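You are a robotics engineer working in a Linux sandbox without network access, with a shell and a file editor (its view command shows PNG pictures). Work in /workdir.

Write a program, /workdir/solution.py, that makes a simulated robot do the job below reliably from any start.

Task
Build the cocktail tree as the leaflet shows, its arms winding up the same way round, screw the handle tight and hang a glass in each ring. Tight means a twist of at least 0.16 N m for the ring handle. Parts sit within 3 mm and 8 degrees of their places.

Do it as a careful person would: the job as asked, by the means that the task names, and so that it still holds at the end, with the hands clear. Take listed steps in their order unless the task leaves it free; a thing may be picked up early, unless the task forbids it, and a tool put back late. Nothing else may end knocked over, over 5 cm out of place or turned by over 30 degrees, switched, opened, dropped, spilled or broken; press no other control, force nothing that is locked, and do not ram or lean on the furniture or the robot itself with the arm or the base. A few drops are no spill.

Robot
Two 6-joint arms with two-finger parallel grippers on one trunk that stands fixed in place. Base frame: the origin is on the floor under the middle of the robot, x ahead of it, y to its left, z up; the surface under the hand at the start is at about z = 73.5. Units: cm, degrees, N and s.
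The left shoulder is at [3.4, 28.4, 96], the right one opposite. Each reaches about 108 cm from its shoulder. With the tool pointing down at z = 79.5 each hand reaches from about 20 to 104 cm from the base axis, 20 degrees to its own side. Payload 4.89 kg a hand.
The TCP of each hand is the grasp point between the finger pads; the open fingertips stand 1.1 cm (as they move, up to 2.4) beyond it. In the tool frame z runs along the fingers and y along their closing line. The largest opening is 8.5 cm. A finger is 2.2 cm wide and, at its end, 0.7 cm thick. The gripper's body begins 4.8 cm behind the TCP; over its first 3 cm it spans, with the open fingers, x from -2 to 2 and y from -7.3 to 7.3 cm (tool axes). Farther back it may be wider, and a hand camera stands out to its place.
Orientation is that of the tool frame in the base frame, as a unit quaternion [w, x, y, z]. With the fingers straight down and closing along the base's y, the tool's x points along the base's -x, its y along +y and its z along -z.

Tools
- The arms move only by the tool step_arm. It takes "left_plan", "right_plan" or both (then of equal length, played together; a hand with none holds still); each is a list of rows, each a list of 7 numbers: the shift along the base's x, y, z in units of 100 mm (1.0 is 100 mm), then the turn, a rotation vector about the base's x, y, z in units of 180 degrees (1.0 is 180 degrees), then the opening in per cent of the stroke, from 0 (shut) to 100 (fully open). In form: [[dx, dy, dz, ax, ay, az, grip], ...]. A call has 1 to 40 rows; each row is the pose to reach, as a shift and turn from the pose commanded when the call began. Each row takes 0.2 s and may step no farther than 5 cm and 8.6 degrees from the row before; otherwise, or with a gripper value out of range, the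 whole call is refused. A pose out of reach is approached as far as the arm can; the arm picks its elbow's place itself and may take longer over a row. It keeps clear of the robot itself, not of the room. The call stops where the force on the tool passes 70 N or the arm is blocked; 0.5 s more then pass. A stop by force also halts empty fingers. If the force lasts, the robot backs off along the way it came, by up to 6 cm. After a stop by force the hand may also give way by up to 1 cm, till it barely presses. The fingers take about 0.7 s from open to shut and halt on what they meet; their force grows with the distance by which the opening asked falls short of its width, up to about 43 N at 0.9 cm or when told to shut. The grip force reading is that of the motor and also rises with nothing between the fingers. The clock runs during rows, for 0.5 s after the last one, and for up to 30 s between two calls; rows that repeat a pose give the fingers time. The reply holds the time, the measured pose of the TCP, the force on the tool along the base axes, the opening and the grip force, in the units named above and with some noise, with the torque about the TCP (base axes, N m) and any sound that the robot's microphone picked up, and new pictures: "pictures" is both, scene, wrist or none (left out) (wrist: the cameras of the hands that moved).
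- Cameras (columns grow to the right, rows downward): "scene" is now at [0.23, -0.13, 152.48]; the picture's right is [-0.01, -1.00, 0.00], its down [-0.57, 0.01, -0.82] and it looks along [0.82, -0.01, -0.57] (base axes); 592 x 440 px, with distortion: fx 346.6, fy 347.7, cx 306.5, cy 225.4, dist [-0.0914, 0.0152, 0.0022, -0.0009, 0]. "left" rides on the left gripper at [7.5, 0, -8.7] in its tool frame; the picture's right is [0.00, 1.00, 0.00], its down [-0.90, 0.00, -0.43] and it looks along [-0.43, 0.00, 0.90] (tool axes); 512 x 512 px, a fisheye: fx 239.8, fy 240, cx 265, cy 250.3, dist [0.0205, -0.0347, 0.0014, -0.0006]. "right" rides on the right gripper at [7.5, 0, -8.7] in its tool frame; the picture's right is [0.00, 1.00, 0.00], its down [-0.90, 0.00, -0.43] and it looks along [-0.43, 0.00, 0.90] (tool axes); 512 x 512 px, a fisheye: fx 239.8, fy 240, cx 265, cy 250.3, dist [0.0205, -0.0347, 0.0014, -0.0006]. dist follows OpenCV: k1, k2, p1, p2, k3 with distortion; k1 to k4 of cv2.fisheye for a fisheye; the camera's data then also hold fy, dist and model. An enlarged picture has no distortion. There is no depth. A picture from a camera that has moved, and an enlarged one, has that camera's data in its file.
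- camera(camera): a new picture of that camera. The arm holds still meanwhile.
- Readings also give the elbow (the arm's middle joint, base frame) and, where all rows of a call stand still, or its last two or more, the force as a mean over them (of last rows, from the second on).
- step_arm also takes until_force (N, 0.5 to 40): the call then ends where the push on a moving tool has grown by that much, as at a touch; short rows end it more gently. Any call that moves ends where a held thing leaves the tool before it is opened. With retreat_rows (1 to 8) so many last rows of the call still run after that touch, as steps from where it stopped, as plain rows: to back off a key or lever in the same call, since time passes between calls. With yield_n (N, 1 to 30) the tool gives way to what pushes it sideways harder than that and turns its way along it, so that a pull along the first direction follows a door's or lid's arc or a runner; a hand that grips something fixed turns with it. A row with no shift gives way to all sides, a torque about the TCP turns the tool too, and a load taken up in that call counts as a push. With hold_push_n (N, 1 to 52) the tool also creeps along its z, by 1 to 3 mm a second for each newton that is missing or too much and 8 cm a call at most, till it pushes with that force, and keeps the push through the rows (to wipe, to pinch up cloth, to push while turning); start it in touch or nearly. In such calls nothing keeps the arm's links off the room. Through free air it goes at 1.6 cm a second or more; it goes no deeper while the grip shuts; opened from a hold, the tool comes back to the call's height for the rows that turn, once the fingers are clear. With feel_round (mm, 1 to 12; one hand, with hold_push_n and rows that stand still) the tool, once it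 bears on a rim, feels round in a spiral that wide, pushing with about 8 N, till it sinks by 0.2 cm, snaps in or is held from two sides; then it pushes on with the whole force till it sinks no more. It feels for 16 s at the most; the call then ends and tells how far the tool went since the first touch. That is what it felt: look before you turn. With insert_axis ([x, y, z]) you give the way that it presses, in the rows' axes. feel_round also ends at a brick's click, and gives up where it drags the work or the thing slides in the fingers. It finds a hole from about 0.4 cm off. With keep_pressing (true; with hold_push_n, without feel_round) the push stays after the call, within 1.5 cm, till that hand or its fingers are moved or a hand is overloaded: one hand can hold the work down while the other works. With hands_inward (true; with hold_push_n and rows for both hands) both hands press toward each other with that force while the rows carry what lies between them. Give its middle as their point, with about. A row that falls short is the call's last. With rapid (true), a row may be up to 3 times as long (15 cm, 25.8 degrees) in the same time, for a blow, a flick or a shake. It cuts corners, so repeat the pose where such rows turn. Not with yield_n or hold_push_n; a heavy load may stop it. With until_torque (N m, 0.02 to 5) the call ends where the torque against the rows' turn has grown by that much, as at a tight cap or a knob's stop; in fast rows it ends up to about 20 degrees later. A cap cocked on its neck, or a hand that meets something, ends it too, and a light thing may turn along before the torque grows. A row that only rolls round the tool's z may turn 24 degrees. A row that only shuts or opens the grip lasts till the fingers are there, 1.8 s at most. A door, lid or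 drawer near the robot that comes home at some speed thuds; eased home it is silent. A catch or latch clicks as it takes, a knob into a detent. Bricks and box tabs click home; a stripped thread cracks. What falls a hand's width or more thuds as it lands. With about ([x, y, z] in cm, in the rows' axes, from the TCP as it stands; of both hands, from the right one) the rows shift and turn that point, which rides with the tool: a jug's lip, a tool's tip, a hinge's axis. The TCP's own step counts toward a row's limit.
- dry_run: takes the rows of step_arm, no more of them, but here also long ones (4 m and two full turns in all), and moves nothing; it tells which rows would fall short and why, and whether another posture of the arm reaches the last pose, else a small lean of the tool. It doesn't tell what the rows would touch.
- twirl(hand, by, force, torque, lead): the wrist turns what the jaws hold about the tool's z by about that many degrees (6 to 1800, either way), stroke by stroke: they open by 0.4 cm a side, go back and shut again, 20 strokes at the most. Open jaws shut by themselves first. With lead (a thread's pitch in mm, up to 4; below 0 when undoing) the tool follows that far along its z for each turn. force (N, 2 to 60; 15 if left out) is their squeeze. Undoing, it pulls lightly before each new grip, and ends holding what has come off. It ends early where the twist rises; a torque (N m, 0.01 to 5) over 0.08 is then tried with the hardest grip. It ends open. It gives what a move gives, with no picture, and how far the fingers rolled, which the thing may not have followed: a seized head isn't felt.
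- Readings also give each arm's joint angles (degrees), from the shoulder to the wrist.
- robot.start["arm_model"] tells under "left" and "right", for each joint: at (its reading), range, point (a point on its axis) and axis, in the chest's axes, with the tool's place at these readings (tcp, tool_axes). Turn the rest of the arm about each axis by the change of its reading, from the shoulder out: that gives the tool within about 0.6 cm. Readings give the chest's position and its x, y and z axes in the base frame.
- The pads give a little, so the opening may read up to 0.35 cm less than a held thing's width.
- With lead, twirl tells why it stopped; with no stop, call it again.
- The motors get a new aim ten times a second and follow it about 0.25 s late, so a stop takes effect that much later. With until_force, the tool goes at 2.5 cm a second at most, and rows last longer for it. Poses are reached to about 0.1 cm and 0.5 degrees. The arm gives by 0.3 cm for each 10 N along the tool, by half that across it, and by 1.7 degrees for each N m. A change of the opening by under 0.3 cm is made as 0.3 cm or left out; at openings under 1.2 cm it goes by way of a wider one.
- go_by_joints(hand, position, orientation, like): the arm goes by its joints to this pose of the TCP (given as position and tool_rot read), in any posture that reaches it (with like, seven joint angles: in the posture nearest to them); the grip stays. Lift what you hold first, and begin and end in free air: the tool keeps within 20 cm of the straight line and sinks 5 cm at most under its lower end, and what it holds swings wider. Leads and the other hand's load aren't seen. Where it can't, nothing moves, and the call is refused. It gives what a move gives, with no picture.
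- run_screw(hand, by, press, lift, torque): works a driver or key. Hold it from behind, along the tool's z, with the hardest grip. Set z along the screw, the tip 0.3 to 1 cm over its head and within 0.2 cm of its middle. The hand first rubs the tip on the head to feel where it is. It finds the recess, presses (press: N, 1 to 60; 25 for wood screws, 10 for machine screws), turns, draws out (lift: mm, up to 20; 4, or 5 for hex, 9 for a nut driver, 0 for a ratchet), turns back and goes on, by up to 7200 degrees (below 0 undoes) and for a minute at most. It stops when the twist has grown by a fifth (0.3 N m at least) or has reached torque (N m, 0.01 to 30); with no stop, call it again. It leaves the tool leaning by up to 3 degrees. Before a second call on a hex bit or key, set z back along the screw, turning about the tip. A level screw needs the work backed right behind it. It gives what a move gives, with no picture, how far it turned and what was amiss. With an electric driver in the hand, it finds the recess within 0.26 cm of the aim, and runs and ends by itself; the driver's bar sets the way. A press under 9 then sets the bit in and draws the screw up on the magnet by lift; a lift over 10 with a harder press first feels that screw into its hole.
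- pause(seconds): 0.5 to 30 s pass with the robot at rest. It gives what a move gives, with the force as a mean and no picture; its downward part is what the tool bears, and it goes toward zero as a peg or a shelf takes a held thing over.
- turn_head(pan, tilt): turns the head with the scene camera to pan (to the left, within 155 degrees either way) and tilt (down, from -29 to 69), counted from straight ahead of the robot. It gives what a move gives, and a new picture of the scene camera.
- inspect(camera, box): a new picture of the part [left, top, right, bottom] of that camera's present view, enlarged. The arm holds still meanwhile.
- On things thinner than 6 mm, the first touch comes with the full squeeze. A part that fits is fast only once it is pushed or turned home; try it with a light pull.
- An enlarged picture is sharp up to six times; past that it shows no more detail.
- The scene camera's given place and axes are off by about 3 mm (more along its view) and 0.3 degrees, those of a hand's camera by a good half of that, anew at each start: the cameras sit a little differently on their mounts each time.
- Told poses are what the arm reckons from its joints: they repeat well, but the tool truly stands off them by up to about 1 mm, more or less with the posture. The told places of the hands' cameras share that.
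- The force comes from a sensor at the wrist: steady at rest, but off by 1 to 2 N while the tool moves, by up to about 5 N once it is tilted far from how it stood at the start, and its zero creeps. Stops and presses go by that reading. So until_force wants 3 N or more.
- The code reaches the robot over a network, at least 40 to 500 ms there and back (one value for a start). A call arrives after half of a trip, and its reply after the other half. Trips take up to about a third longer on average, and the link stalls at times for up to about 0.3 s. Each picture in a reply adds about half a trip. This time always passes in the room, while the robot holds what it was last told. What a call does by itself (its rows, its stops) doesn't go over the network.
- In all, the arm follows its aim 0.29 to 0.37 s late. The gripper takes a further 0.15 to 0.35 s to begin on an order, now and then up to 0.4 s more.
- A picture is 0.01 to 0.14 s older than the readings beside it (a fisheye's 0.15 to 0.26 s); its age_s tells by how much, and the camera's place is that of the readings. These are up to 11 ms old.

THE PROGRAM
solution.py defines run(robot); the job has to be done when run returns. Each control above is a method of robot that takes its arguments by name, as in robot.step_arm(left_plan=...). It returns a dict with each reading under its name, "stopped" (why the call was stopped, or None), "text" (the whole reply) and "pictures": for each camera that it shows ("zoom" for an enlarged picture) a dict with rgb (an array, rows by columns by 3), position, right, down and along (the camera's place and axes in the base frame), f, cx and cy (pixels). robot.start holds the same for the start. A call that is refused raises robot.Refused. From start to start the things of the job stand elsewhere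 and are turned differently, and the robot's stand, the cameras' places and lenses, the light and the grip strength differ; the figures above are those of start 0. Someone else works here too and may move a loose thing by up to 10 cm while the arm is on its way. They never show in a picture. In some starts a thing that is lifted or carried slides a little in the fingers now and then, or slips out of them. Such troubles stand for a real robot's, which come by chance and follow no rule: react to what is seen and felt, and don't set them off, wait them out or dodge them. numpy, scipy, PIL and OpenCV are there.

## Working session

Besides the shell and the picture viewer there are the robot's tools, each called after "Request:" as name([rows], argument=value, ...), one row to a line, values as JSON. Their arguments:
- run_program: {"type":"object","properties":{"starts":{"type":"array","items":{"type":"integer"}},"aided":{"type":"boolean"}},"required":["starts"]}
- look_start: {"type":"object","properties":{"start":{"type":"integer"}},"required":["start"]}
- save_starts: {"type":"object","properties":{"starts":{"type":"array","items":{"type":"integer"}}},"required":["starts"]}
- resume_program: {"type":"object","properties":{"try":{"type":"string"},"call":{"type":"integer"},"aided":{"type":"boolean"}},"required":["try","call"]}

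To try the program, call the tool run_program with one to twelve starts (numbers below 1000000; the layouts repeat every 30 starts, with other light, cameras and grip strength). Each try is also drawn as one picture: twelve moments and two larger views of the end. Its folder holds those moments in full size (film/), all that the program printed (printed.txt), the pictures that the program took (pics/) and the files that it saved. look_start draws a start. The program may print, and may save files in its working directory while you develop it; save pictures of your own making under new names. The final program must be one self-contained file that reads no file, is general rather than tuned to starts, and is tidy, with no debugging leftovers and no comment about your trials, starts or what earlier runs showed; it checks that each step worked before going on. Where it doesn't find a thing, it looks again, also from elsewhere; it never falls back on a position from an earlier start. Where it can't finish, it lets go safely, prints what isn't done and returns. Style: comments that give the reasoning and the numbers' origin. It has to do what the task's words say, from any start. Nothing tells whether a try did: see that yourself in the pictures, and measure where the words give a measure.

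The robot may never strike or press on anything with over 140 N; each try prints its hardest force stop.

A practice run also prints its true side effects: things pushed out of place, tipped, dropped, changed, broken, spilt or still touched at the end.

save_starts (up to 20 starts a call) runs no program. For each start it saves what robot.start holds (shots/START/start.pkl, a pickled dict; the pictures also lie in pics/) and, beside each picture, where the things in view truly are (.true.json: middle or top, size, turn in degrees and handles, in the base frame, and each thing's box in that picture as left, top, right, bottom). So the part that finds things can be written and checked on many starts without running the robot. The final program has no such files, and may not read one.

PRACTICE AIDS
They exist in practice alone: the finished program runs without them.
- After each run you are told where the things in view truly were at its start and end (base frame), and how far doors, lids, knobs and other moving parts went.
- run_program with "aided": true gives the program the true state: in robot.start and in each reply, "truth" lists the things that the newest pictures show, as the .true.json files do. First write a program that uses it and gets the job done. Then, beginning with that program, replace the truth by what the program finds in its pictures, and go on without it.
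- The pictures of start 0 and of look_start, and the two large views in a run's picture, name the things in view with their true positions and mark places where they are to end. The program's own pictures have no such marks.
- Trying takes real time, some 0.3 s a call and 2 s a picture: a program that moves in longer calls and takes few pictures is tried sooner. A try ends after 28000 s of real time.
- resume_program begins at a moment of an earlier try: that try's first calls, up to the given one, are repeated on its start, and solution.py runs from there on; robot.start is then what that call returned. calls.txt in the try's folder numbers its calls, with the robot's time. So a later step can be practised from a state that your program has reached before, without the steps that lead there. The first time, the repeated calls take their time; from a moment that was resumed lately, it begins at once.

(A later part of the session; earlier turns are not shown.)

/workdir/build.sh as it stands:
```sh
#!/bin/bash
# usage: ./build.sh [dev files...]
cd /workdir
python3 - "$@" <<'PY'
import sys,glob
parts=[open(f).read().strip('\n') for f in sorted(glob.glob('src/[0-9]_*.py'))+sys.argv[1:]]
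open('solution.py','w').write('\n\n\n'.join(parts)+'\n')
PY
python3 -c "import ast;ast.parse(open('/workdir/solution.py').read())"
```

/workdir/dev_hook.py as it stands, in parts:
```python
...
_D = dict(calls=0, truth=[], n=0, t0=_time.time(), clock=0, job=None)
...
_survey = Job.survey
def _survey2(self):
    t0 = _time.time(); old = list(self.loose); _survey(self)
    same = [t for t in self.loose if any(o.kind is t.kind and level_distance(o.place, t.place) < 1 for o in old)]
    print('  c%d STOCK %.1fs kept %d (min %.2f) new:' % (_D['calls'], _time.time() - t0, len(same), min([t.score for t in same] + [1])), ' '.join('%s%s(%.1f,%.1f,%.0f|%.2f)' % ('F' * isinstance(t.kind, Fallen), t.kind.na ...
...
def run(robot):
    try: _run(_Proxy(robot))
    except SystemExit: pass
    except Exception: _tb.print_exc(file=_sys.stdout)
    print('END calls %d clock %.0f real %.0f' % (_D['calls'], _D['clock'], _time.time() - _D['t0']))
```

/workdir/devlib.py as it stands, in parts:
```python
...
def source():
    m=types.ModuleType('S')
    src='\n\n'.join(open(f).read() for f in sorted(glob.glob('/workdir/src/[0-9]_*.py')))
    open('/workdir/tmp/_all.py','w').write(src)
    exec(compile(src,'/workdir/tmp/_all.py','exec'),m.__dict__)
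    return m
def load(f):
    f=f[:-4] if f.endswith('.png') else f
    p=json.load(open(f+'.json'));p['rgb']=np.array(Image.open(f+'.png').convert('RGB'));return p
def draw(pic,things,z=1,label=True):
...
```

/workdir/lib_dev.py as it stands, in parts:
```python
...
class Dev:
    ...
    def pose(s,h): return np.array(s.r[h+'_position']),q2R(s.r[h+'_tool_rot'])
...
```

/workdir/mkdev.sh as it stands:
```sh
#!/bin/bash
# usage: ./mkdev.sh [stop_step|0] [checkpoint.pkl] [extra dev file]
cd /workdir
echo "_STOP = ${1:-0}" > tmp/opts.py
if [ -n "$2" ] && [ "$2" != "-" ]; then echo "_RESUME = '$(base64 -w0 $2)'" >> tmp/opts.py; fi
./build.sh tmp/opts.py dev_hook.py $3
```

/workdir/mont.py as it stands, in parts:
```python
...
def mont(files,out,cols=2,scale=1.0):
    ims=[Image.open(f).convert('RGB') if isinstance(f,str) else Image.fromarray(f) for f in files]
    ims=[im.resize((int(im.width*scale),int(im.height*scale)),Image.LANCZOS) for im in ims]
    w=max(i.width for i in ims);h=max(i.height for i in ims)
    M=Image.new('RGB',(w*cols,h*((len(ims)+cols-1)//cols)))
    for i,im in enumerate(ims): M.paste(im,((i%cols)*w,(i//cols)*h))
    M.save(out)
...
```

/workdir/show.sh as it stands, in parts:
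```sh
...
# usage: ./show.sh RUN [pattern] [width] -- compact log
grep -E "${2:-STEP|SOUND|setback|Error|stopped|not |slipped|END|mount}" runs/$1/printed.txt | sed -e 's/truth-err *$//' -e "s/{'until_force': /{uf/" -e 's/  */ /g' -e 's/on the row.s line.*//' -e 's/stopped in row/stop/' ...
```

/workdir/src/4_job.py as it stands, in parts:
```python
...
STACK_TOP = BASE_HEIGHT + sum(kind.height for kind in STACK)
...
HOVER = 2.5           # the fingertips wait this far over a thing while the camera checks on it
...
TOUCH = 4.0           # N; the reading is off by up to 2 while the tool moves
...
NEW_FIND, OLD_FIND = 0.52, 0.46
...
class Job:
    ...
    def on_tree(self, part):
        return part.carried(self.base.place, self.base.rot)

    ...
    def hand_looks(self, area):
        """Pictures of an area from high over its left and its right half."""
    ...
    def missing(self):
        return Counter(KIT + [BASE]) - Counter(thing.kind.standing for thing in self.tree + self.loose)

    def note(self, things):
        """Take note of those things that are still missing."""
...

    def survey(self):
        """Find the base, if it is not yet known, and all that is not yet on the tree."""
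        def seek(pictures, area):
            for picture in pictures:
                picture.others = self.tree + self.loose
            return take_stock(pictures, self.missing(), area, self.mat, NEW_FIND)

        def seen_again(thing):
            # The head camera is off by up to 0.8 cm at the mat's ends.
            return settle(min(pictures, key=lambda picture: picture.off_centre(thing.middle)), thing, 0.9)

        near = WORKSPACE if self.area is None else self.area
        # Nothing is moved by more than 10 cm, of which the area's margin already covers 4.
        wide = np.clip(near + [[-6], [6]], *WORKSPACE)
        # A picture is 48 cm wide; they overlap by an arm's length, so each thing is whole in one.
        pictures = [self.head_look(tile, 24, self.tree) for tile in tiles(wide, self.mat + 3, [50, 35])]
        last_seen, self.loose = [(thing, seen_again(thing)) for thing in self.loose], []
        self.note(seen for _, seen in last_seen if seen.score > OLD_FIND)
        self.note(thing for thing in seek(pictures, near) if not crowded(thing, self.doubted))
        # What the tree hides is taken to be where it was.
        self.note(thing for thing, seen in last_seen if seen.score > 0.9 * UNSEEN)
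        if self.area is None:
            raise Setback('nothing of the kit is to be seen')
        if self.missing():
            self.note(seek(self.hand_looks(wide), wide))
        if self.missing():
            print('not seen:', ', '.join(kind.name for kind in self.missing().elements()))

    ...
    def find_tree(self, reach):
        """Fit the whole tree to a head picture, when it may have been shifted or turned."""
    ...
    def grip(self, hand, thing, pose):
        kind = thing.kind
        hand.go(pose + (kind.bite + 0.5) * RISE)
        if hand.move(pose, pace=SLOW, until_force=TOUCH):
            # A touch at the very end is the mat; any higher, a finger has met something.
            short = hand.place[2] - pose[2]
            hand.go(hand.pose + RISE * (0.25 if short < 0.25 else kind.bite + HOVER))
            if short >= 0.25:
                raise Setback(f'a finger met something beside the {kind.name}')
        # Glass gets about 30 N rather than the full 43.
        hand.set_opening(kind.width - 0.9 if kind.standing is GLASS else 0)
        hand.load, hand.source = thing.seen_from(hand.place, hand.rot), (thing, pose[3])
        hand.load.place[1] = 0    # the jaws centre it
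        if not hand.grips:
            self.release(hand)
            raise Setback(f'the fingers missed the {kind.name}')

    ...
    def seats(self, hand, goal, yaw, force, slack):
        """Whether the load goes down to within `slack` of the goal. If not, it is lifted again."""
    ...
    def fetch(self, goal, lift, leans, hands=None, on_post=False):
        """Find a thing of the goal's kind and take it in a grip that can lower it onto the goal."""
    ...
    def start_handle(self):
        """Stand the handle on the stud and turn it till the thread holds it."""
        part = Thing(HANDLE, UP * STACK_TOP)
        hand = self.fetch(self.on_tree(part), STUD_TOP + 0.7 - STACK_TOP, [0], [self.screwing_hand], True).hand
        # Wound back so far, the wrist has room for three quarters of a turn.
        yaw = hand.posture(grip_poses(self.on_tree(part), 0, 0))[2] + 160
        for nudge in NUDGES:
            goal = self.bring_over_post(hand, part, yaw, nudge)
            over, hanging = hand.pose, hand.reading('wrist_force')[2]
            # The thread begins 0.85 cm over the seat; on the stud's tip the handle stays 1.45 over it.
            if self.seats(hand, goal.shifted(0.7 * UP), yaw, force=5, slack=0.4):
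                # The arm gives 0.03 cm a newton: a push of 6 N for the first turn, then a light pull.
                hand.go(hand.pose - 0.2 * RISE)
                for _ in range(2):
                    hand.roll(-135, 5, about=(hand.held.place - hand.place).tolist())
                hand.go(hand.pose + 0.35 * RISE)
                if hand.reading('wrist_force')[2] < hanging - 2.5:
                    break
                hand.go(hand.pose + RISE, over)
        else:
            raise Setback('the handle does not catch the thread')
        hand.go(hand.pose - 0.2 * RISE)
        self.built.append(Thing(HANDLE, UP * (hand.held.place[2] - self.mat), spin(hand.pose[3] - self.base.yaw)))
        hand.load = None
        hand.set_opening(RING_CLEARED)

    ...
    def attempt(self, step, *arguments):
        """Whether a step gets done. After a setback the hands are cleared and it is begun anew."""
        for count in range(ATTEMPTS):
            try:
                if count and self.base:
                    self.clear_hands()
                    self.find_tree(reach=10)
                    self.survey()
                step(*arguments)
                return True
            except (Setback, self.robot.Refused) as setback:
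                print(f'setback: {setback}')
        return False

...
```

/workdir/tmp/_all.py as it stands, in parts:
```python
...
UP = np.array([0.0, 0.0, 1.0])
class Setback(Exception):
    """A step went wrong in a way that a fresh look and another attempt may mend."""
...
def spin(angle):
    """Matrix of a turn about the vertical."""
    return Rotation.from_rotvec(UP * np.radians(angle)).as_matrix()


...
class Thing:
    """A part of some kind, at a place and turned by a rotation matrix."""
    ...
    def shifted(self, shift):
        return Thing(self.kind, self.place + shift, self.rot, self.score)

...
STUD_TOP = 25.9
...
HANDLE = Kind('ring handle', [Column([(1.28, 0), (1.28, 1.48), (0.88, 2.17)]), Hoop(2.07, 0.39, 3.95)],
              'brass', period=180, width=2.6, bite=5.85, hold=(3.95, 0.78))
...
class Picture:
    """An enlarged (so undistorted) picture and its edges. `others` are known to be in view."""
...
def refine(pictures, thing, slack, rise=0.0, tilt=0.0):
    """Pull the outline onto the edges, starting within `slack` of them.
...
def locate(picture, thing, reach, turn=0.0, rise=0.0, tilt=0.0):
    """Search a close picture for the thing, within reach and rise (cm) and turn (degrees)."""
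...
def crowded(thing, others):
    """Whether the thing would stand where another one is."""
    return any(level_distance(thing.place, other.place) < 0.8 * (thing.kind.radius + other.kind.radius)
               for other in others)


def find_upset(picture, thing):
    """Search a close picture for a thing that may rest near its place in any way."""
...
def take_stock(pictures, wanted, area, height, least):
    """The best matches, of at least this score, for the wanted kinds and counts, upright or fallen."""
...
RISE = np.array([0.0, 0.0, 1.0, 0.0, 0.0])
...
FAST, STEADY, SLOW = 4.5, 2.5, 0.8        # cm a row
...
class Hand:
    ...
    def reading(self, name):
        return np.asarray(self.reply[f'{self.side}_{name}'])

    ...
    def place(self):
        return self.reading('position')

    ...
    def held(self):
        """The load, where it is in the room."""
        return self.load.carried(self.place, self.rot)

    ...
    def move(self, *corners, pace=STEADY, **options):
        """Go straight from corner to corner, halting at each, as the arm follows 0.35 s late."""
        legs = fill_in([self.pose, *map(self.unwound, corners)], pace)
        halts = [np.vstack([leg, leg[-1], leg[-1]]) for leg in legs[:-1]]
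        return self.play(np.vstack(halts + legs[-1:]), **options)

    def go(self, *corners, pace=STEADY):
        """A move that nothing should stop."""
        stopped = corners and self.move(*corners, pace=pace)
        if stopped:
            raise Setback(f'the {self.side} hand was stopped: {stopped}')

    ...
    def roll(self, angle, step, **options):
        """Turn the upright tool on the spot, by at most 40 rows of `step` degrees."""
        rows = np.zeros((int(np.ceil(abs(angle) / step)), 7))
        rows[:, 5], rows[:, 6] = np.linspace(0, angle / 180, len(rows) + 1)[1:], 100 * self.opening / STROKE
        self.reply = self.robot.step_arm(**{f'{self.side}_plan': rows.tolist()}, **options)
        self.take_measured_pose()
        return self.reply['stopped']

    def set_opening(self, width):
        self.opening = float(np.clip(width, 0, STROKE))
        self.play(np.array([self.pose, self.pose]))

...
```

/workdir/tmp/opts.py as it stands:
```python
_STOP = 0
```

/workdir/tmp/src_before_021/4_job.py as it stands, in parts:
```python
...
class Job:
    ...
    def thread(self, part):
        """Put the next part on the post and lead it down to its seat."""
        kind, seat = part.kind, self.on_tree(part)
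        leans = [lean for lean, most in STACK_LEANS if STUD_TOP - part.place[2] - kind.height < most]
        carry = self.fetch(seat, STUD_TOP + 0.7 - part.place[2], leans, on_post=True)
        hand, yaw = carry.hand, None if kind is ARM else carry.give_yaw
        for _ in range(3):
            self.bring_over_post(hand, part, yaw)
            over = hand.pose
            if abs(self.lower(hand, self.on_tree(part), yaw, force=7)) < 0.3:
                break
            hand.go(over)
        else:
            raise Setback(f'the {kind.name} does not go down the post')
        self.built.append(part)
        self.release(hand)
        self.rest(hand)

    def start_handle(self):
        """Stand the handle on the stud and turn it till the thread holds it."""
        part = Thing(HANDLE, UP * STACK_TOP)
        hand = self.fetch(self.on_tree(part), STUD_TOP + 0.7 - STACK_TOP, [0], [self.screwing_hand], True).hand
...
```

```bash
cd /workdir && python3 - <<'E'
p='src/4_job.py'; s=open(p).read()
old=s[s.index("            over, hanging = hand.pose, hand.reading('wrist_force')[2]\n"):s.index("        else:\n            raise Setback('the handle does not catch the thread')")]
new='''            over = hand.pose
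            # The thread begins about 0.7 cm over the seat, too near to the stud's tip to tell by height.
            if self.seats(hand, goal.shifted(0.7 * UP), yaw, force=5, slack=0.4):
                # The arm gives 0.03 cm a newton: a push of 6 N for the first turn, then a light pull.
                hand.go(hand.pose - 0.2 * RISE)
                for _ in range(2):
                    hand.roll(-135, 5, about=(hand.held.place - hand.place).tolist())
                hand.go(hand.pose + 0.35 * RISE)
                # A free handle rises with the hand; one that the thread holds keeps the hand down.
                if hand.pose[2] - hand.place[2] > 0.35 / 2:
                    break
                hand.go(hand.pose + RISE, over)
'''
s=s.replace(old,new)
old='''        hand.go(pose + (kind.bite + 0.5) * RISE)
        if hand.move(pose, pace=SLOW, until_force=TOUCH):
'''
new='''        if hand.move(pose + (kind.bite + 0.5) * RISE, pose, pace=SLOW, until_force=TOUCH):
'''
assert old in s; s=s.replace(old,new)
old='''            hand.go(hand.pose + RISE * (0.25 if short < 0.25 else kind.bite + HOVER))
'''
assert old in s
s=s.replace("    def survey(self):\n","    def survey(self, least=NEW_FIND):\n").replace("area, self.mat, NEW_FIND)","area, self.mat, least)")
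old='''                    self.find_tree(reach=10)
                    self.survey()
'''
new='''                    self.find_tree(reach=10)
                    # Each time a fainter match is followed up; a close look checks it before any grip.
                    self.survey(NEW_FIND - 0.015 * (count - 1))
'''
assert old in s; s=s.replace(old,new)
old='''            self.note(seek(self.hand_looks(wide), wide))
'''
assert old in s
old2='''            return take_stock(pictures, self.missing(), area, self.mat, least)
'''
assert old2 in s
s=s.replace(old2,'''            found = take_stock(pictures, self.missing(), area, self.mat, least)
            return [thing for thing in found if not crowded(thing, self.doubted)]
''')
s=s.replace("self.note(thing for thing in seek(pictures, near) if not crowded(thing, self.doubted))","self.note(seek(pictures, near))")
open(p,'w').write(s)
E
grep -n "doubted" src/4_job.py
```

```text
68:        self.loose, self.doubted = [], []  # doubted: seen from the head, but not from close by
124:            return [thing for thing in found if not crowded(thing, self.doubted)]
305:            self.doubted.append(thing)
```

```bash
cd /workdir && python3 - <<'E'
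p='src/4_job.py'; s=open(p).read()
s=s.replace('''            found = take_stock(pictures, self.missing(), area, self.mat, least)
            return [thing for thing in found if not crowded(thing, self.doubted)]
''','''            return take_stock(pictures, self.missing(), area, self.mat, least)
''')
s=s.replace("self.note(seek(pictures, near))","self.note(thing for thing in seek(pictures, near) if not crowded(thing, self.doubted))")
open(p,'w').write(s)
E
cat > tmp/x3.py <<'E'
_sh = Job.start_handle
def _sh2(self):
    if not _D.get('dropped'):
        _D['dropped'] = True
        part = Thing(HANDLE, UP * STACK_TOP)
        carry = self.fetch(self.on_tree(part), STUD_TOP + 0.7 - STACK_TOP, [0], [self.screwing_hand], True)
        hand = carry.hand
        hand.go(hand.pose + [0, 0, -4, 0, -50])
        hand.set_opening(6)
        raise Setback('dev: dropped')
    _sh(self)
_sh2.__name__ = 'start_handle'
Job.start_handle = _sh2
E
./mkdev.sh 16 runs/028_start39/ck_249.pkl tmp/x3.py
```

```text
(no output)
```

Request:
resume_program(try="028_start39", call=249)

```text
start 39: the program ran to its end; ended at 564 s after 17 calls; force stops 0; side effects: none; picture: runs/029_start39/film.png
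truly, at the start (base frame, cm): long sleeve middle [90.3, -4.5, 78.1], turned -90.0 degrees; ring arm middle [90.8, 27.2, 75.4], turned 90.0 degrees; cordial glass middle [90.8, -18.0, 79.4], turned -90.0 degrees; short spacer middle [82.8, -4.0, 74.9], turned -90.0 degrees; ring arm middle [81.8, 27.2, 75.4], turned 90.0 degrees; cordial glass middle [90.8, -28.0, 79.4], turned -90.0 degrees; short spacer middle [75.8, -4.0, 74.9], turned -90.0 degrees; ring arm middle [72.8, 27.2, 75.4], turned 90.0 degrees; cordial glass middle [81.3, -18.5, 79.4], turned -90.0 degrees; short spacer middle [75.8, -10.5, 74.9], turned -90.0 degrees; ring arm middle [87.8, 42.2, 75.4], turned 90.0 degrees; cordial glass middle [81.3, -28.5, 79.4], turned -90.0 degrees; short spacer middle [82.8, -10.5, 74.9], turned -90.0 degrees; ring arm middle [78.8, 42.2, 75.4], turned 90.0 degrees; cordial glass middle [72.3, -23.0, 79.4], turned -90.0 degrees; top collar middle [90.3, -11.0, 74.8], turned -90.0 degrees
truly, at the end (base frame, cm): long sleeve middle [83.6, 10.5, 80.8], turned -80.0 degrees; ring arm middle [87.4, 7.7, 91.5], turned -36.0 degrees; cordial glass middle [90.8, -18.0, 79.4], turned -90.0 degrees; short spacer middle [83.6, 10.5, 87.0], turned -83.0 degrees; ring arm middle [78.9, 10.5, 85.5], turned 180.0 degrees; cordial glass middle [90.8, -28.0, 79.4], turned -90.0 degrees; short spacer middle [83.6, 10.5, 93.0], turned -84.0 degrees; ring arm middle [82.1, 15.0, 97.4], turned 108.0 degrees; cordial glass middle [81.3, -18.5, 79.4], turned -90.0 degrees; short spacer middle [83.6, 10.5, 90.0], turned -66.0 degrees; ring arm middle [82.1, 6.0, 88.5], turned -108.0 degrees; cordial glass middle [81.3, -28.5, 79.4], turned -90.0 degrees; short spacer middle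 [83.6, 10.5, 96.0], turned -77.0 degrees; ring arm middle [87.4, 13.3, 94.5], turned 36.0 degrees; cordial glass middle [72.3, -23.0, 79.4], turned -90.0 degrees; top collar middle [83.6, 10.6, 99.0], turned -42.0 degrees
STEP 16 start_handle   [call 249, clock 0, real 552]
  c251 r [ 48.   -56.   103.99   0.     0.  ] n30  e[0.04 0.02 0.02] F[-0.9  0.4 -0.3] T[-0.04 -0.12  0.  ] w5.81/0 
  c254 STOCK 1.8s kept 6 (min 0.48) new: 
      TAKE left ring handle [69.77 43.7  74.37] -> ring handle [83.65 10.49 99.32] lean 0 yaw 90->66 gap 3.0
  c255 l [69.77 43.7  85.64 90.17  0.  ] n16  e[ 0.02 -0.01 -0.04] F[-0.5  0.1  0.9] T[-0.04 -0.06  0.  ] w4.88/0 
  c256 SEE ring handle [69.78 43.38 74.37] yaw 90.0 tilt 0.0 score 0.72 moved [ 0.01 -0.32  0.  ] -0.1 truth-err 
  c257 l [69.78 43.38 77.29 90.03  0.  ] n13 {'until_force': 4.0} e[0.03 0.01 0.05] F[-0.4  0.1  1. ] T[-0.02 -0.06  0.  ] w4.88/0 
  c258 l [69.78 43.38 77.29 90.03  0.  ] n2  e[0.02 0.01 0.04] F[-0.2 -0.4  0.9] T[ 0.01 -0.01  0.01] w2.61/24 
  c259 l [69.78 43.38 85.64 90.03  0.  ] n11  e[-0.03 -0.    0.01] F[-0.3  0.1 -0.6] T[-0.01 -0.03 -0.02] w2.61/24 
  c260 l [ 69.78  43.38  81.64  90.03 -50.  ] n8  e[-0.07 -0.1   0.01] F[1.2 2.6 4.8] T[ 0.46  0.09 -0.07] w2.61/24 
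  c261 l [ 69.78  43.38  81.64  90.03 -50.  ] n2  e[ 0.04  0.04 -0.03] F[1.2 2.6 6.1] T[ 0.47  0.07 -0.08] w6.04/0 
setback: dev: dropped
  c262 l [ 69.78  43.38  81.64  90.03 -50.  ] n2  e[ 0.04  0.04 -0.03] F[0.8 2.6 6. ] T[ 0.46  0.05 -0.04] w6.04/0 
the ring handle has slipped out of the fingers
  c263 l [ 69.78  43.38  81.64  90.03 -50.  ] n2  e[ 0.02  0.04 -0.03] F[0.5 2.6 6. ] T[0.45 0.03 0.  ] w4.85/0 
  c264 l [ 69.74  50.91  88.5   90.03 -50.  ] n5  e[-0.03  0.02 -0.03] F[0.7 1.9 5.4] T[ 0.44  0.04 -0.05] w4.85/0 
  c265 l [ 48.    56.   103.99  -0.     0.  ] n18  e[-0.04  0.07  0.  ] F[-0.5 -0.4  0.7] T[ 0.06 -0.08  0.  ] w4.85/0 
  c266 SEE tree [83.85 10.61 74.37] yaw -180.0 score 0.77 was [83.65 10.49 74.37] -180.0 6.0s
Traceback (most recent call last):
  File "solution.py", line 1754, in run
    try: _run(_Proxy(robot))
         ~~~~^^^^^^^^^^^^^^^
  File "solution.py", line 1620, in run
    Job(robot).build()
    ~~~~~~~~~~~~~~~~^^
  File "solution.py", line 1609, in build
    while steps and self.attempt(*steps[0][1:]):
                    ~~~~~~~~~~~~^^^^^^^^^^^^^^^
  File "solution.py", line 1732, in _attempt2
    r = _attempt(self, step, *a)
  File "solution.py", line 1584, in attempt
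    self.survey(NEW_FIND - 0.015 * (count - 1))
    ~~~~~~~~~~~^^^^^^^^^^^^^^^^^^^^^^^^^^^^^^^^
TypeError: _survey2() takes 1 positional argument but 2 were given
END calls 266 clock 564 real 603
```

```bash
cd /workdir && sed -i 's/^def _survey2(self):/def _survey2(self, *a):/; s/old = list(self.loose); _survey(self)/old = list(self.loose); _survey(self, *a)/' dev_hook.py && ./mkdev.sh 16 runs/028_start39/ck_249.pkl tmp/x3.py
cat > tmp/quiet.py <<'E'
import builtins as _bi
_buf = open('log.txt', 'w', buffering=1)
def print(*a, **k):
    k.pop('file', None); _bi.print(*a, file=_buf, **k)
    t = ' '.join(map(str, a))
    if t.startswith(('setback', 'not ', 'the ', 'END')): _bi.print(t[:200])
E
sed -i 's/_tb.print_exc(file=_sys.stdout)/_tb.print_exc(file=_sys.stdout)/' dev_hook.py
sed -i 's#./build.sh tmp/opts.py dev_hook.py $3#./build.sh tmp/opts.py tmp/quiet.py dev_hook.py $3#' mkdev.sh; sed -i 's#runs/$1/printed.txt#$(ls runs/$1/log.txt 2>/dev/null || echo runs/$1/printed.txt)#' show.sh; cat mkdev.sh show.sh; ./mkdev.sh 16 runs/028_start39/ck_249.pkl tmp/x3.py
```

```text
#!/bin/bash
# usage: ./mkdev.sh [stop_step|0] [checkpoint.pkl] [extra dev file]
cd /workdir
echo "_STOP = ${1:-0}" > tmp/opts.py
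if [ -n "$2" ] && [ "$2" != "-" ]; then echo "_RESUME = '$(base64 -w0 $2)'" >> tmp/opts.py; fi
./build.sh tmp/opts.py tmp/quiet.py dev_hook.py $3
#!/bin/bash
# usage: ./show.sh RUN [pattern] [width] -- compact log
grep -E "${2:-STEP|SOUND|setback|Error|stopped|not |slipped|END|mount}" $(ls runs/$1/log.txt 2>/dev/null || echo runs/$1/printed.txt) | sed -e 's/truth-err *$//' -e "s/{'until_force': /{uf/" -e 's/  */ /g' -e 's/on the row.s line.*//' -e 's/stopped in row/stop/' -e 's/ ([a-z]* hand):/ /' | cut -c1-${3:-170}
```

Request:
resume_program(try="028_start39", call=249)

```text
start 39: the program ran to its end; ended at 751 s after 103 calls; force stops 0; side effects: none; picture: runs/030_start39/film.png
truly, at the start (base frame, cm): long sleeve middle [90.3, -4.5, 78.1], turned -90.0 degrees; ring arm middle [90.8, 27.2, 75.4], turned 90.0 degrees; cordial glass middle [90.8, -18.0, 79.4], turned -90.0 degrees; short spacer middle [82.8, -4.0, 74.9], turned -90.0 degrees; ring arm middle [81.8, 27.2, 75.4], turned 90.0 degrees; cordial glass middle [90.8, -28.0, 79.4], turned -90.0 degrees; short spacer middle [75.8, -4.0, 74.9], turned -90.0 degrees; ring arm middle [72.8, 27.2, 75.4], turned 90.0 degrees; cordial glass middle [81.3, -18.5, 79.4], turned -90.0 degrees; short spacer middle [75.8, -10.5, 74.9], turned -90.0 degrees; ring arm middle [87.8, 42.2, 75.4], turned 90.0 degrees; cordial glass middle [81.3, -28.5, 79.4], turned -90.0 degrees; short spacer middle [82.8, -10.5, 74.9], turned -90.0 degrees; ring arm middle [78.8, 42.2, 75.4], turned 90.0 degrees; cordial glass middle [72.3, -23.0, 79.4], turned -90.0 degrees; top collar middle [90.3, -11.0, 74.8], turned -90.0 degrees
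truly, at the end (base frame, cm): long sleeve middle [83.6, 10.5, 80.8], turned -80.0 degrees; ring arm middle [87.4, 7.7, 91.5], turned -36.0 degrees; cordial glass middle [90.8, -18.0, 79.4], turned -90.0 degrees; short spacer middle [83.6, 10.5, 87.0], turned -84.0 degrees; ring arm middle [78.9, 10.6, 85.5], turned 180.0 degrees; cordial glass middle [90.8, -28.0, 79.4], turned -90.0 degrees; short spacer middle [83.6, 10.6, 93.0], turned -84.0 degrees; ring arm middle [82.2, 15.0, 97.4], turned 108.0 degrees; cordial glass middle [81.3, -18.5, 79.4], turned -90.0 degrees; short spacer middle [83.6, 10.5, 90.0], turned -66.0 degrees; ring arm middle [82.1, 6.0, 88.5], turned -108.0 degrees; cordial glass middle [81.3, -28.5, 79.4], turned -90.0 degrees; short spacer middle [83.6, 10.5, 96.1], turned -77.0 degrees; ring arm middle [87.4, 13.3, 94.5], turned 36.0 degrees; cordial glass middle [72.3, -23.0, 79.4], turned -90.0 degrees; top collar middle [83.6, 10.5, 99.0], turned -44.0 degrees
setback: dev: dropped
the ring handle has slipped out of the fingers
setback: the ring handle is not as it was
setback: the fallen ring handle is not as it was
END calls 352 clock 750 real 401
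```

```bash
cd /workdir && ./show.sh 030_start39 "STOCK|SEE|UPSET|TAKE|setback|LOAD|SCREW|stopped|w0\.|w[0-2]\.[0-9]+/[1-9]" 175 | tail -n +6 | head -70
```

```text
 c260 l [ 69.79 43.38 81.64 90.13 -50. ] n8 e[-0.03 0.05 0.02] F[1.2 2.2 5. ] T[ 0.51 0.09 -0.07] w2.61/24 
setback: dev: dropped
 c266 SEE tree [83.84 10.6 74.37] yaw -180.0 score 0.77 was [83.65 10.49 74.37] -180.0 6.0s
 c269 STOCK 9.2s kept 5 (min 0.50) new: Fhan(69.4,44.6,119|0.64)
 c272 STOCK 4.4s kept 6 (min 0.51) new: 
 TAKE left fallen ring handle [69.34 44.57 74.37] -> fallen ring handle [72.28 36.86 74.37] lean 0 yaw 119->-120 gap 3.0
 c274 SEE fallen ring handle [69.42 44.23 74.5 ] yaw 119.6 tilt 0.9 score 0.67 moved [ 0.09 -0.34 0.13] 0.2 
 c280 l [ 72.27 36.85 76.12 -120.06 0.13] n8 {uf4.0} e[0.03 0.01 0.6 ] F[-0.7 0.1 2.3] T[-0.04 -0.06 0.01] w4.95/23 stop 8  FORCE; 
 c286 STOCK 2.5s kept 6 (min 0.51) new: 
 TAKE left fallen ring handle [72.21 36.89 74.37] -> ring handle [72.28 36.86 74.37] lean -50 yaw -118->18 gap 2.5
 c288 SEE fallen ring handle [72.16 36.54 74.61] yaw -119.1 tilt 0.9 score 0.68 moved [-0.05 -0.35 0.23] -0.7 
 c293 l [70.61 36.33 78.45 18. 49.51] n9 {uf4.0} e[0.12 0.05 0.9 ] F[-2.8 -1.8 -0.8] T[ 0.21 -0.37 0.05] w4.92/22 stop 9  FORCE; 
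 c294 l [70.61 36.33 78.45 18. 49.51] n2 {uf4.0} e[0.02 0.03 0.88] F[-3.2 -1.9 -0.8] T[ 0.23 -0.38 0.07] w3.89/0 stop 2  FORCE; 
 c300 STOCK 2.1s kept 6 (min 0.50) new: 
 TAKE left ring handle [72.26 37.7 74.37] -> ring handle [83.65 10.49 99.32] lean 0 yaw 107->84 gap 3.0
 c302 SEE ring handle [72.41 37.42 74.37] yaw 104.1 tilt 0.0 score 0.39 moved [ 0.15 -0.28 -0. ] -2.5 
 c303 UPSET fallen ring handle [72.18 37.51 74.2 ] dir -63 tilt 10.0 w 3.38 score 0.54
setback: the ring handle is not as it was
 c305 SEE tree [83.84 10.61 74.37] yaw -180.0 score 0.77 was [83.65 10.49 74.37] -180.0 6.2s
 c308 STOCK 6.1s kept 6 (min 0.51) new: 
 c311 STOCK 2.4s kept 6 (min 0.50) new: 
 TAKE left fallen ring handle [72.28 37.78 74.2 ] -> ring handle [72.28 36.86 74.37] lean -5 yaw -65->300 gap 3.0
 c313 SEE fallen ring handle [72.56 36.99 73.81] yaw -63.1 tilt 1.6 score 0.37 moved [ 0.28 -0.79 -0.39] 1.9 
 c314 UPSET fallen ring handle [72.36 37.39 74.11] dir 78 tilt 14.3 w 2.56 score 0.61
setback: the fallen ring handle is not as it was
 c316 SEE tree [83.84 10.61 74.37] yaw -180.0 score 0.76 was [83.65 10.49 74.37] -180.0 5.4s
 c319 STOCK 5.1s kept 6 (min 0.50) new: 
 c322 STOCK 2.4s kept 6 (min 0.51) new: 
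 TAKE left fallen ring handle [72.45 37.81 74.11] -> ring handle [72.28 36.86 74.37] lean -7 yaw 78->72 gap 3.0
 c324 SEE fallen ring handle [72.54 38.03 73.8 ] yaw 77.3 tilt 0.2 score 0.57 moved [ 0.09 0.23 -0.31] -0.6 
 c326 l [72.56 38.11 79.45 77.28 -7.17] n2 e[ 0.05 -0.05 0.02] F[0.5 0.3 1.8] T[-0.01 0.06 0. ] w0.73/24 
 c327 l [72.56 38.11 85.39 77.28 -7.17] n8 e[-0.01 0.02 -0.03] F[0.1 0.3 0.4] T[-0.02 0. 0. ] w0.73/24 
 c328 l [72.17 36.54 85.75 72. 7.14] n6 e[0.07 0.03 0.03] F[ 0. -0.2 -1. ] T[ 0.01 0.01 -0.01] w0.73/24 
 c329 l [72.17 36.54 79.31 72. 7.14] n9 {uf4.0} e[ 0.06 -0. 0.41] F[-0.1 -0.5 0.4] T[ 0.04 -0.09 0. ] w0.73/24 stop 9  FORCE; 
 c335 STOCK 2.4s kept 6 (min 0.50) new: 
 TAKE left ring handle [72.41 37.46 74.37] -> ring handle [83.65 10.49 99.32] lean 0 yaw 252->-126 gap 3.0
 c337 SEE ring handle [72.41 37.19 74.37] yaw 72.1 tilt 0.0 score 0.75 moved [-0. -0.27 0. ] -0.1 
 c339 l [ 72.41 37.19 77.29 -107.9 0. ] n2 e[-0.02 -0.01 -0.03] F[-0.5 0. 1.2] T[-0.02 -0.03 0.01] w2.61/24 
 c340 l [ 72.41 37.19 85.64 -107.9 0. ] n11 e[ 0.01 -0.01 0.02] F[-0.3 0.2 -0.5] T[-0.04 -0.03 -0.01] w2.61/24 
 c342 l [ 81.2 12.07 103.86 147.11 0.25] n42 e[-0.01 -0.02 0. ] F[-0.5 0.1 -0.4] T[-0.02 -0.06 0. ] w2.61/23 
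 c343 SEE ring handle [ 81.28 11.87 101.02] yaw -32.2 tilt 0.5 score 0.84 moved [ 0.07 -0.17 0.05] 0.5 
 LOAD ring handle shift [ 0.15 0.13 -0.04] turn [0. 0. 0.08] held [ 81.26 11.86 101.01] err 
 c344 SEE post [83.54 10.48 74.37] yaw -180.0 tilt 0.0 score 0.69 moved [-0.11 -0.01 0. ] -0.0 
 c345 l [ 83.47 10.68 103.83 147.11 0.25] n4 e[-0.04 -0.05 -0.04] F[-0.6 0.2 0.4] T[-0.03 -0.08 -0.02] w2.61/23 
 c346 l [ 83.47 10.68 102.38 147.11 0.25] n2 {uf5} e[ 0.03 -0.11 0.44] F[-0.6 -2.5 1.5] T[-0.06 -0.1 0.01] w2.61/24 stop 2  FORCE; 
 c347 l [ 83.5 10.57 102.62 147.23 0.11] n1 e[0. 0. 0.2] F[-0.3 -3.2 3.6] T[-0.02 -0.06 0. ] w2.61/24 
 c348 SCREW -135 -> [ 83.71 10.48 102.78 12.29 0.24] F[-2.6 3.1 2.5] T[-0.04 -0.05 0.01] 
 c349 SCREW -135 -> [ 83.43 10.46 102.75 -122.87 0.01] F[ 4.1 -0.5 3.5] T[ 0.01 -0.02 0.03] 
 c350 l [ 83.43 10.46 103.1 -122.87 0.01] n1 e[ 0.03 -0.01 -0.35] F[ 3.1 -0.7 -3.5] T[-0.05 -0.21 0. ] w2.61/24 
 c351 l [ 83.43 10.46 102.9 -122.87 0.01] n1 e[ 0.04 -0.01 -0.15] F[ 2.4 -0.7 -5.3] T[-0.06 -0.21 0. ] w2.61/23 
```

```bash
cd /workdir && cat mont.py | head -30; python3 - <<'E'
import cv2,numpy as np
ims=[cv2.resize(cv2.imread(f'/workdir/runs/030_start39/ov_{n}.jpg'),(400,400)) for n in ('288','302','303','313','314','324')]
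cv2.imwrite('/workdir/tmp/m.png',np.vstack([np.hstack(ims[:3]),np.hstack(ims[3:])]))
E
```

```text
import sys
from PIL import Image
def mont(files,out,cols=2,scale=1.0):
    ims=[Image.open(f).convert('RGB') if isinstance(f,str) else Image.fromarray(f) for f in files]
    ims=[im.resize((int(im.width*scale),int(im.height*scale)),Image.LANCZOS) for im in ims]
    w=max(i.width for i in ims);h=max(i.height for i in ims)
    M=Image.new('RGB',(w*cols,h*((len(ims)+cols-1)//cols)))
    for i,im in enumerate(ims): M.paste(im,((i%cols)*w,(i//cols)*h))
    M.save(out)
if __name__=='__main__':
    mont(sys.argv[4:],sys.argv[1],int(sys.argv[2]),float(sys.argv[3]))
```

View /workdir/tmp/m.png

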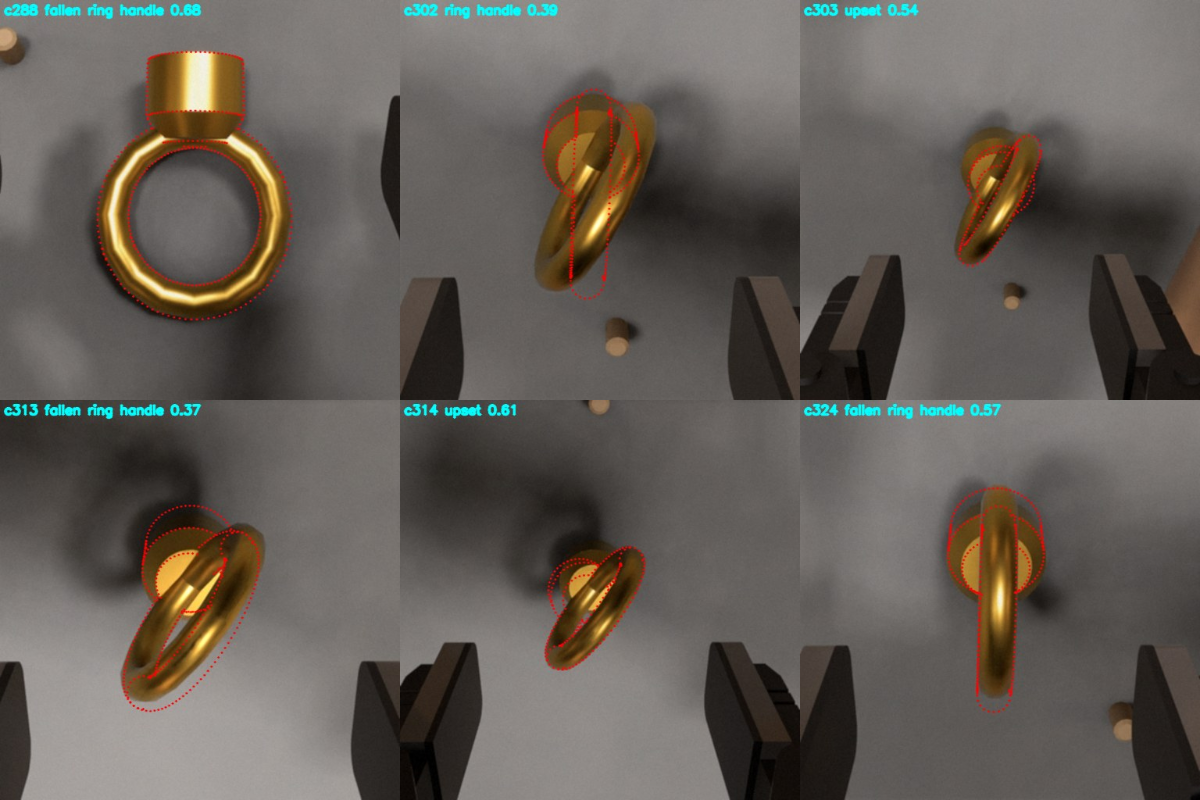

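```bash
cd /workdir && ls runs/030_start39/pics | grep png | tr '\n' ' '; ls runs/030_start39/film | tr '\n' ' '; tail -5 runs/030_start39/calls.txt | cut -c1-200
```

```text
292_zoom.png 293_zoom.png 294_zoom.png 296_zoom.png 307_zoom.png 308_zoom.png 309_zoom.png 310_zoom.png 311_zoom.png 312_zoom.png 313_zoom.png 315_zoom.png 326_zoom.png 327_zoom.png 328_zoom.png 330_zoom.png 341_zoom.png 342_zoom.png 343_zoom.png 345_zoom.png 346_zoom.png 349_zoom.png 350_zoom.png 351_zoom.png 352_zoom.png 353_zoom.png 354_zoom.png 355_zoom.png 357_zoom.png 358_zoom.png 360_zoom.png 361_zoom.png 362_zoom.png 363_zoom.png 364_zoom.png 365_zoom.png 366_zoom.png 368_zoom.png 378_zoom.png 379_zoom.png 380_zoom.png 382_zoom.png 389_zoom.png 390_zoom.png 00_526s.png 01_554s.png 02_554s.png 03_584s.png 04_617s.png 05_617s.png 06_654s.png 07_654s.png 08_690s.png 09_730s.png 10_730s.png 11_751s.png 348 740.6 s step_arm
349 746.9 s step_arm
350 747.8 s step_arm
351 748.8 s step_arm
352 750.5 s step_arm
```

```bash
cd /workdir && python3 mont.py tmp/m.png 2 1.2 runs/030_start39/pics/378_zoom.png runs/030_start39/pics/379_zoom.png runs/030_start39/pics/380_zoom.png runs/030_start39/pics/345_zoom.png; cat runs/030_start39/pics/380_zoom.json
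```

```text
{"position": [-0.24, 0.01, 151.32], "right": [0.0006, -1.0, 0.0], "down": [-0.67, -0.0004, -0.7424], "along": [0.7424, 0.0005, -0.67], "f": 1287.2, "cx": 811.4, "cy": 217.9, "age_s": 0.039}
```

View /workdir/tmp/m.png

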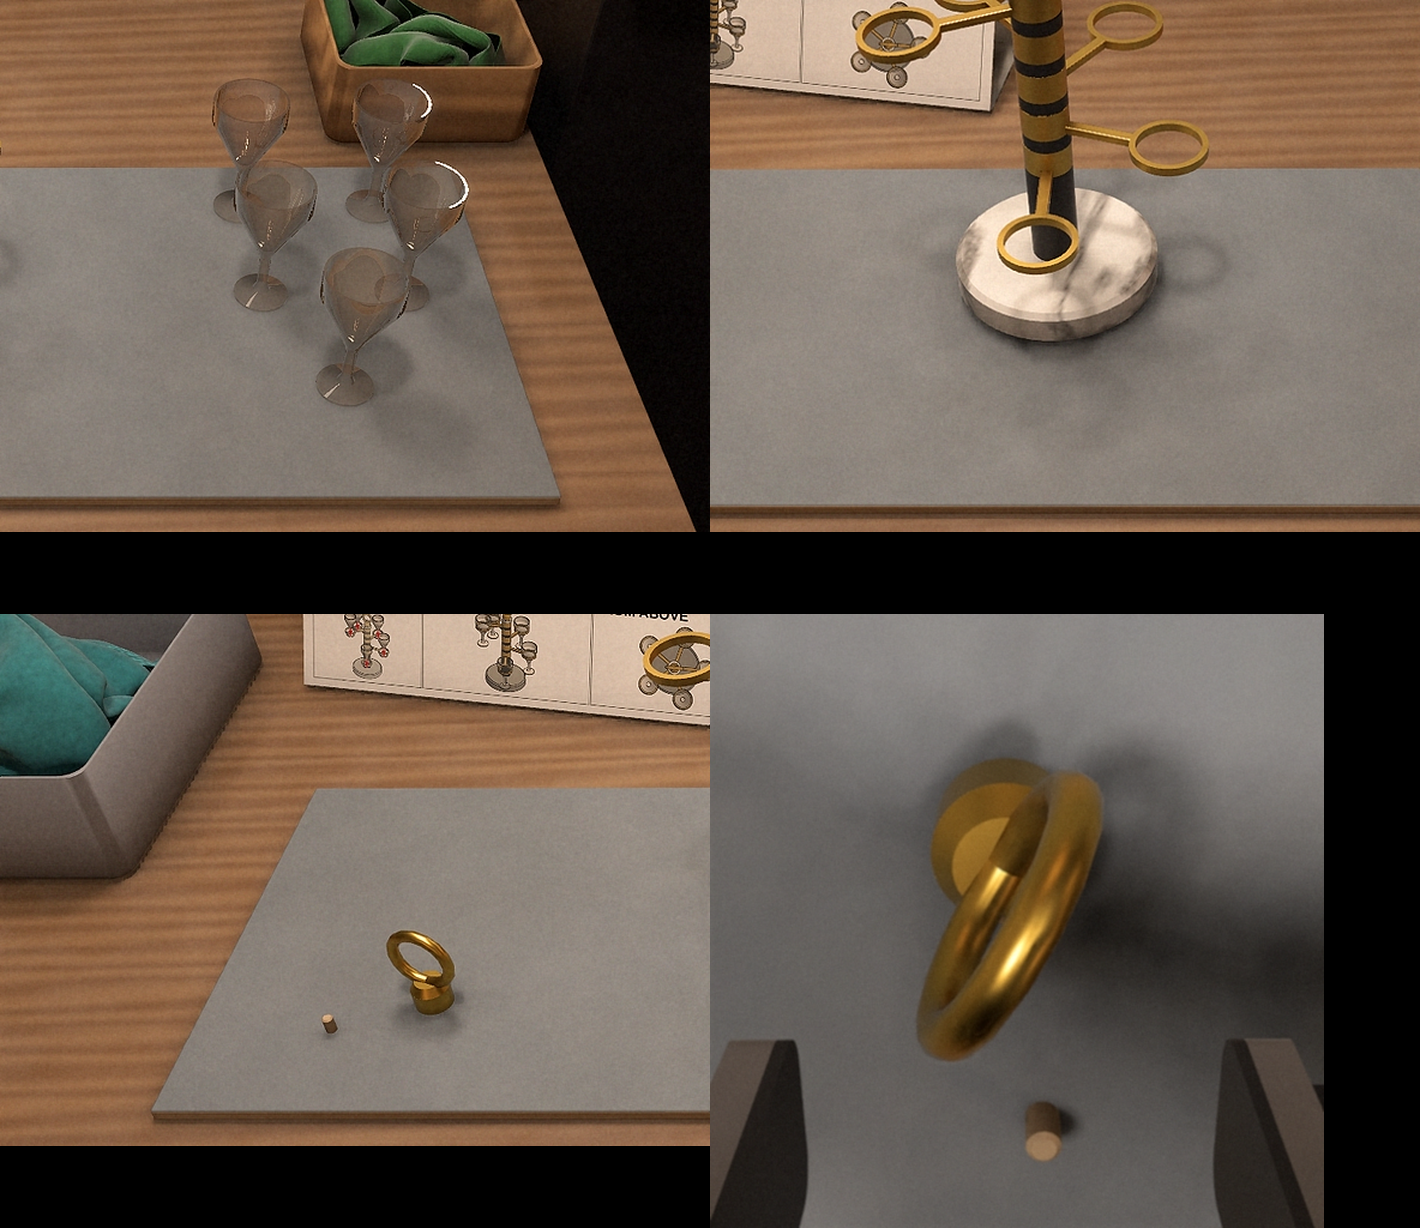

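```bash
cd /workdir && cat devlib.py | head -60; cat > tmp/u1.py <<'E'
import sys,pickle,json,time; sys.path.insert(0,'/workdir')
import devlib
S=devlib.source(); globals().update(vars(S) if not isinstance(S,dict) else S)
from PIL import Image
def pic(run,n,err):
    d=json.load(open(f'/workdir/runs/{run}/pics/{n}_zoom.json')); d['rgb']=np.array(Image.open(f'/workdir/runs/{run}/pics/{n}_zoom.png').convert('RGB'))
    return Picture(d,err)
for n,pl in (('346',[72.26,37.7,74.37]),('358',[72.28,37.78,74.37])):
    p=pic('030_start39',n,np.zeros(3)); t0=time.time()
    t=find_upset(p,Thing(HANDLE,pl,spin(107)))
    print(n,t.kind.name,t.place.round(2),round(t.yaw),getattr(t.kind,'inside',t).tilt,t.score,time.time()-t0)
E
python3 tmp/u1.py
```

```text
import glob,json,types,sys
import numpy as np, cv2
from PIL import Image
def source():
    m=types.ModuleType('S')
    src='\n\n'.join(open(f).read() for f in sorted(glob.glob('/workdir/src/[0-9]_*.py')))
    open('/workdir/tmp/_all.py','w').write(src)
    exec(compile(src,'/workdir/tmp/_all.py','exec'),m.__dict__)
    return m
def load(f):
    f=f[:-4] if f.endswith('.png') else f
    p=json.load(open(f+'.json'));p['rgb']=np.array(Image.open(f+'.png').convert('RGB'));return p
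def draw(pic,things,z=1,label=True):
    im=cv2.resize(pic.rgb,None,fx=z,fy=z,interpolation=cv2.INTER_CUBIC)
    for t in things:
        pts,_=t.outline(pic.eye,max(0.05,5/pic.scale(t.middle)/z),[o for o in pic.others])
        for u in (pic.project(pts)+0.5)*z-0.5:
            cv2.circle(im,(int(u[0]*8),int(u[1]*8)),6,(255,0,0),-1,cv2.LINE_AA,3)
        if label:
            u=pic.project(t.place)*z
            cv2.putText(im,'%s %.2f'%(t.kind.name[-6:],t.score),(int(u[0])-30,int(u[1])+28),0,0.42,(0,0,255),1,cv2.LINE_AA)
    return im
def from_ck(S,f,start='shots/0/start.pkl'):
    import pickle
    class R: pass
    R.start=pickle.load(open(start,'rb'))
    J=S.Job(R);st=pickle.load(open(f,'rb'))
    K={k.name:k for k in vars(S).values() if isinstance(k,S.Kind)};K['ring handle']=S.HANDLE
    def dec(o):
        if isinstance(o,tuple) and isinstance(o[0],str) and o[0]=='T': return S.Thing(K[o[1]] if isinstance(o[1],str) else S.Fallen(K[o[1][0]],*o[1][1:]),o[2],np.array(o[3]))
        if isinstance(o,tuple) and isinstance(o[0],str) and o[0]=='H': return J.hands[o[1]=='right']
        if isinstance(o,list): return [dec(x) for x in o]
        return o
    for k,v in st['job'].items(): setattr(J,k,dec(v))
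    for h,d in zip(J.hands,st['hands']):
        for k,v in d.items(): setattr(h,k,dec(v))
    J.area=np.array(J.area)
    if J.on_mat is None: J.on_mat=np.array([[67.5,-32.7],[95.5,50.5]])
    return J
346 fallen ring handle [72.27 37.17 74.17] -65 10.922583368467961 0.5705882352941176 4.610009431838989
358 fallen ring handle [71.88 37.89 74.35] -158 13.772847570040614 0.4292929292929293 6.0618932247161865
```

```bash
cd /workdir && cat > tmp/u2.py <<'E'
import sys,pickle,json,time; sys.path.insert(0,'/workdir')
import devlib
S=devlib.source(); globals().update(vars(S))
out=[]
for n,pl in (('346',[72.26,37.7,74.37]),('358',[72.28,37.78,74.37])):
    p=Picture(devlib.load(f'runs/030_start39/pics/{n}_zoom'),np.zeros(3)); t0=time.time()
    t=locate(p,Thing(HANDLE,pl,spin(107)),2.5,90,0.3)
    print(n,t.place.round(2),round(t.yaw),t.score,time.time()-t0)
    t2=refine([p],refine([p],t,0.3,0.3,8),0.12,0.3,8)
    print(n,t2.place.round(2),round(t2.yaw),t2.tilt,t2.score,time.time()-t0)
    out+=[devlib.draw(p,[t],2)[200:800,200:800],devlib.draw(p,[t2],2)[200:800,200:800]]
import mont; mont.mont(out,'tmp/m.png',4,0.6)
E
python3 tmp/u2.py
```

```text
346 [72.44 37.21 74.12] 77 0.8516483516483516 1.0921733379364014
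346 [72.45 37.22 74.1 ] 77 0.14269995460641477 0.8478260869565217 1.1463539600372314
358 [72.22 37.63 74.11] 77 0.7794871794871795 1.2348589897155762
358 [72.21 37.61 74.03] 76 0.38894069669815684 0.8112244897959183 1.3364784717559814
```

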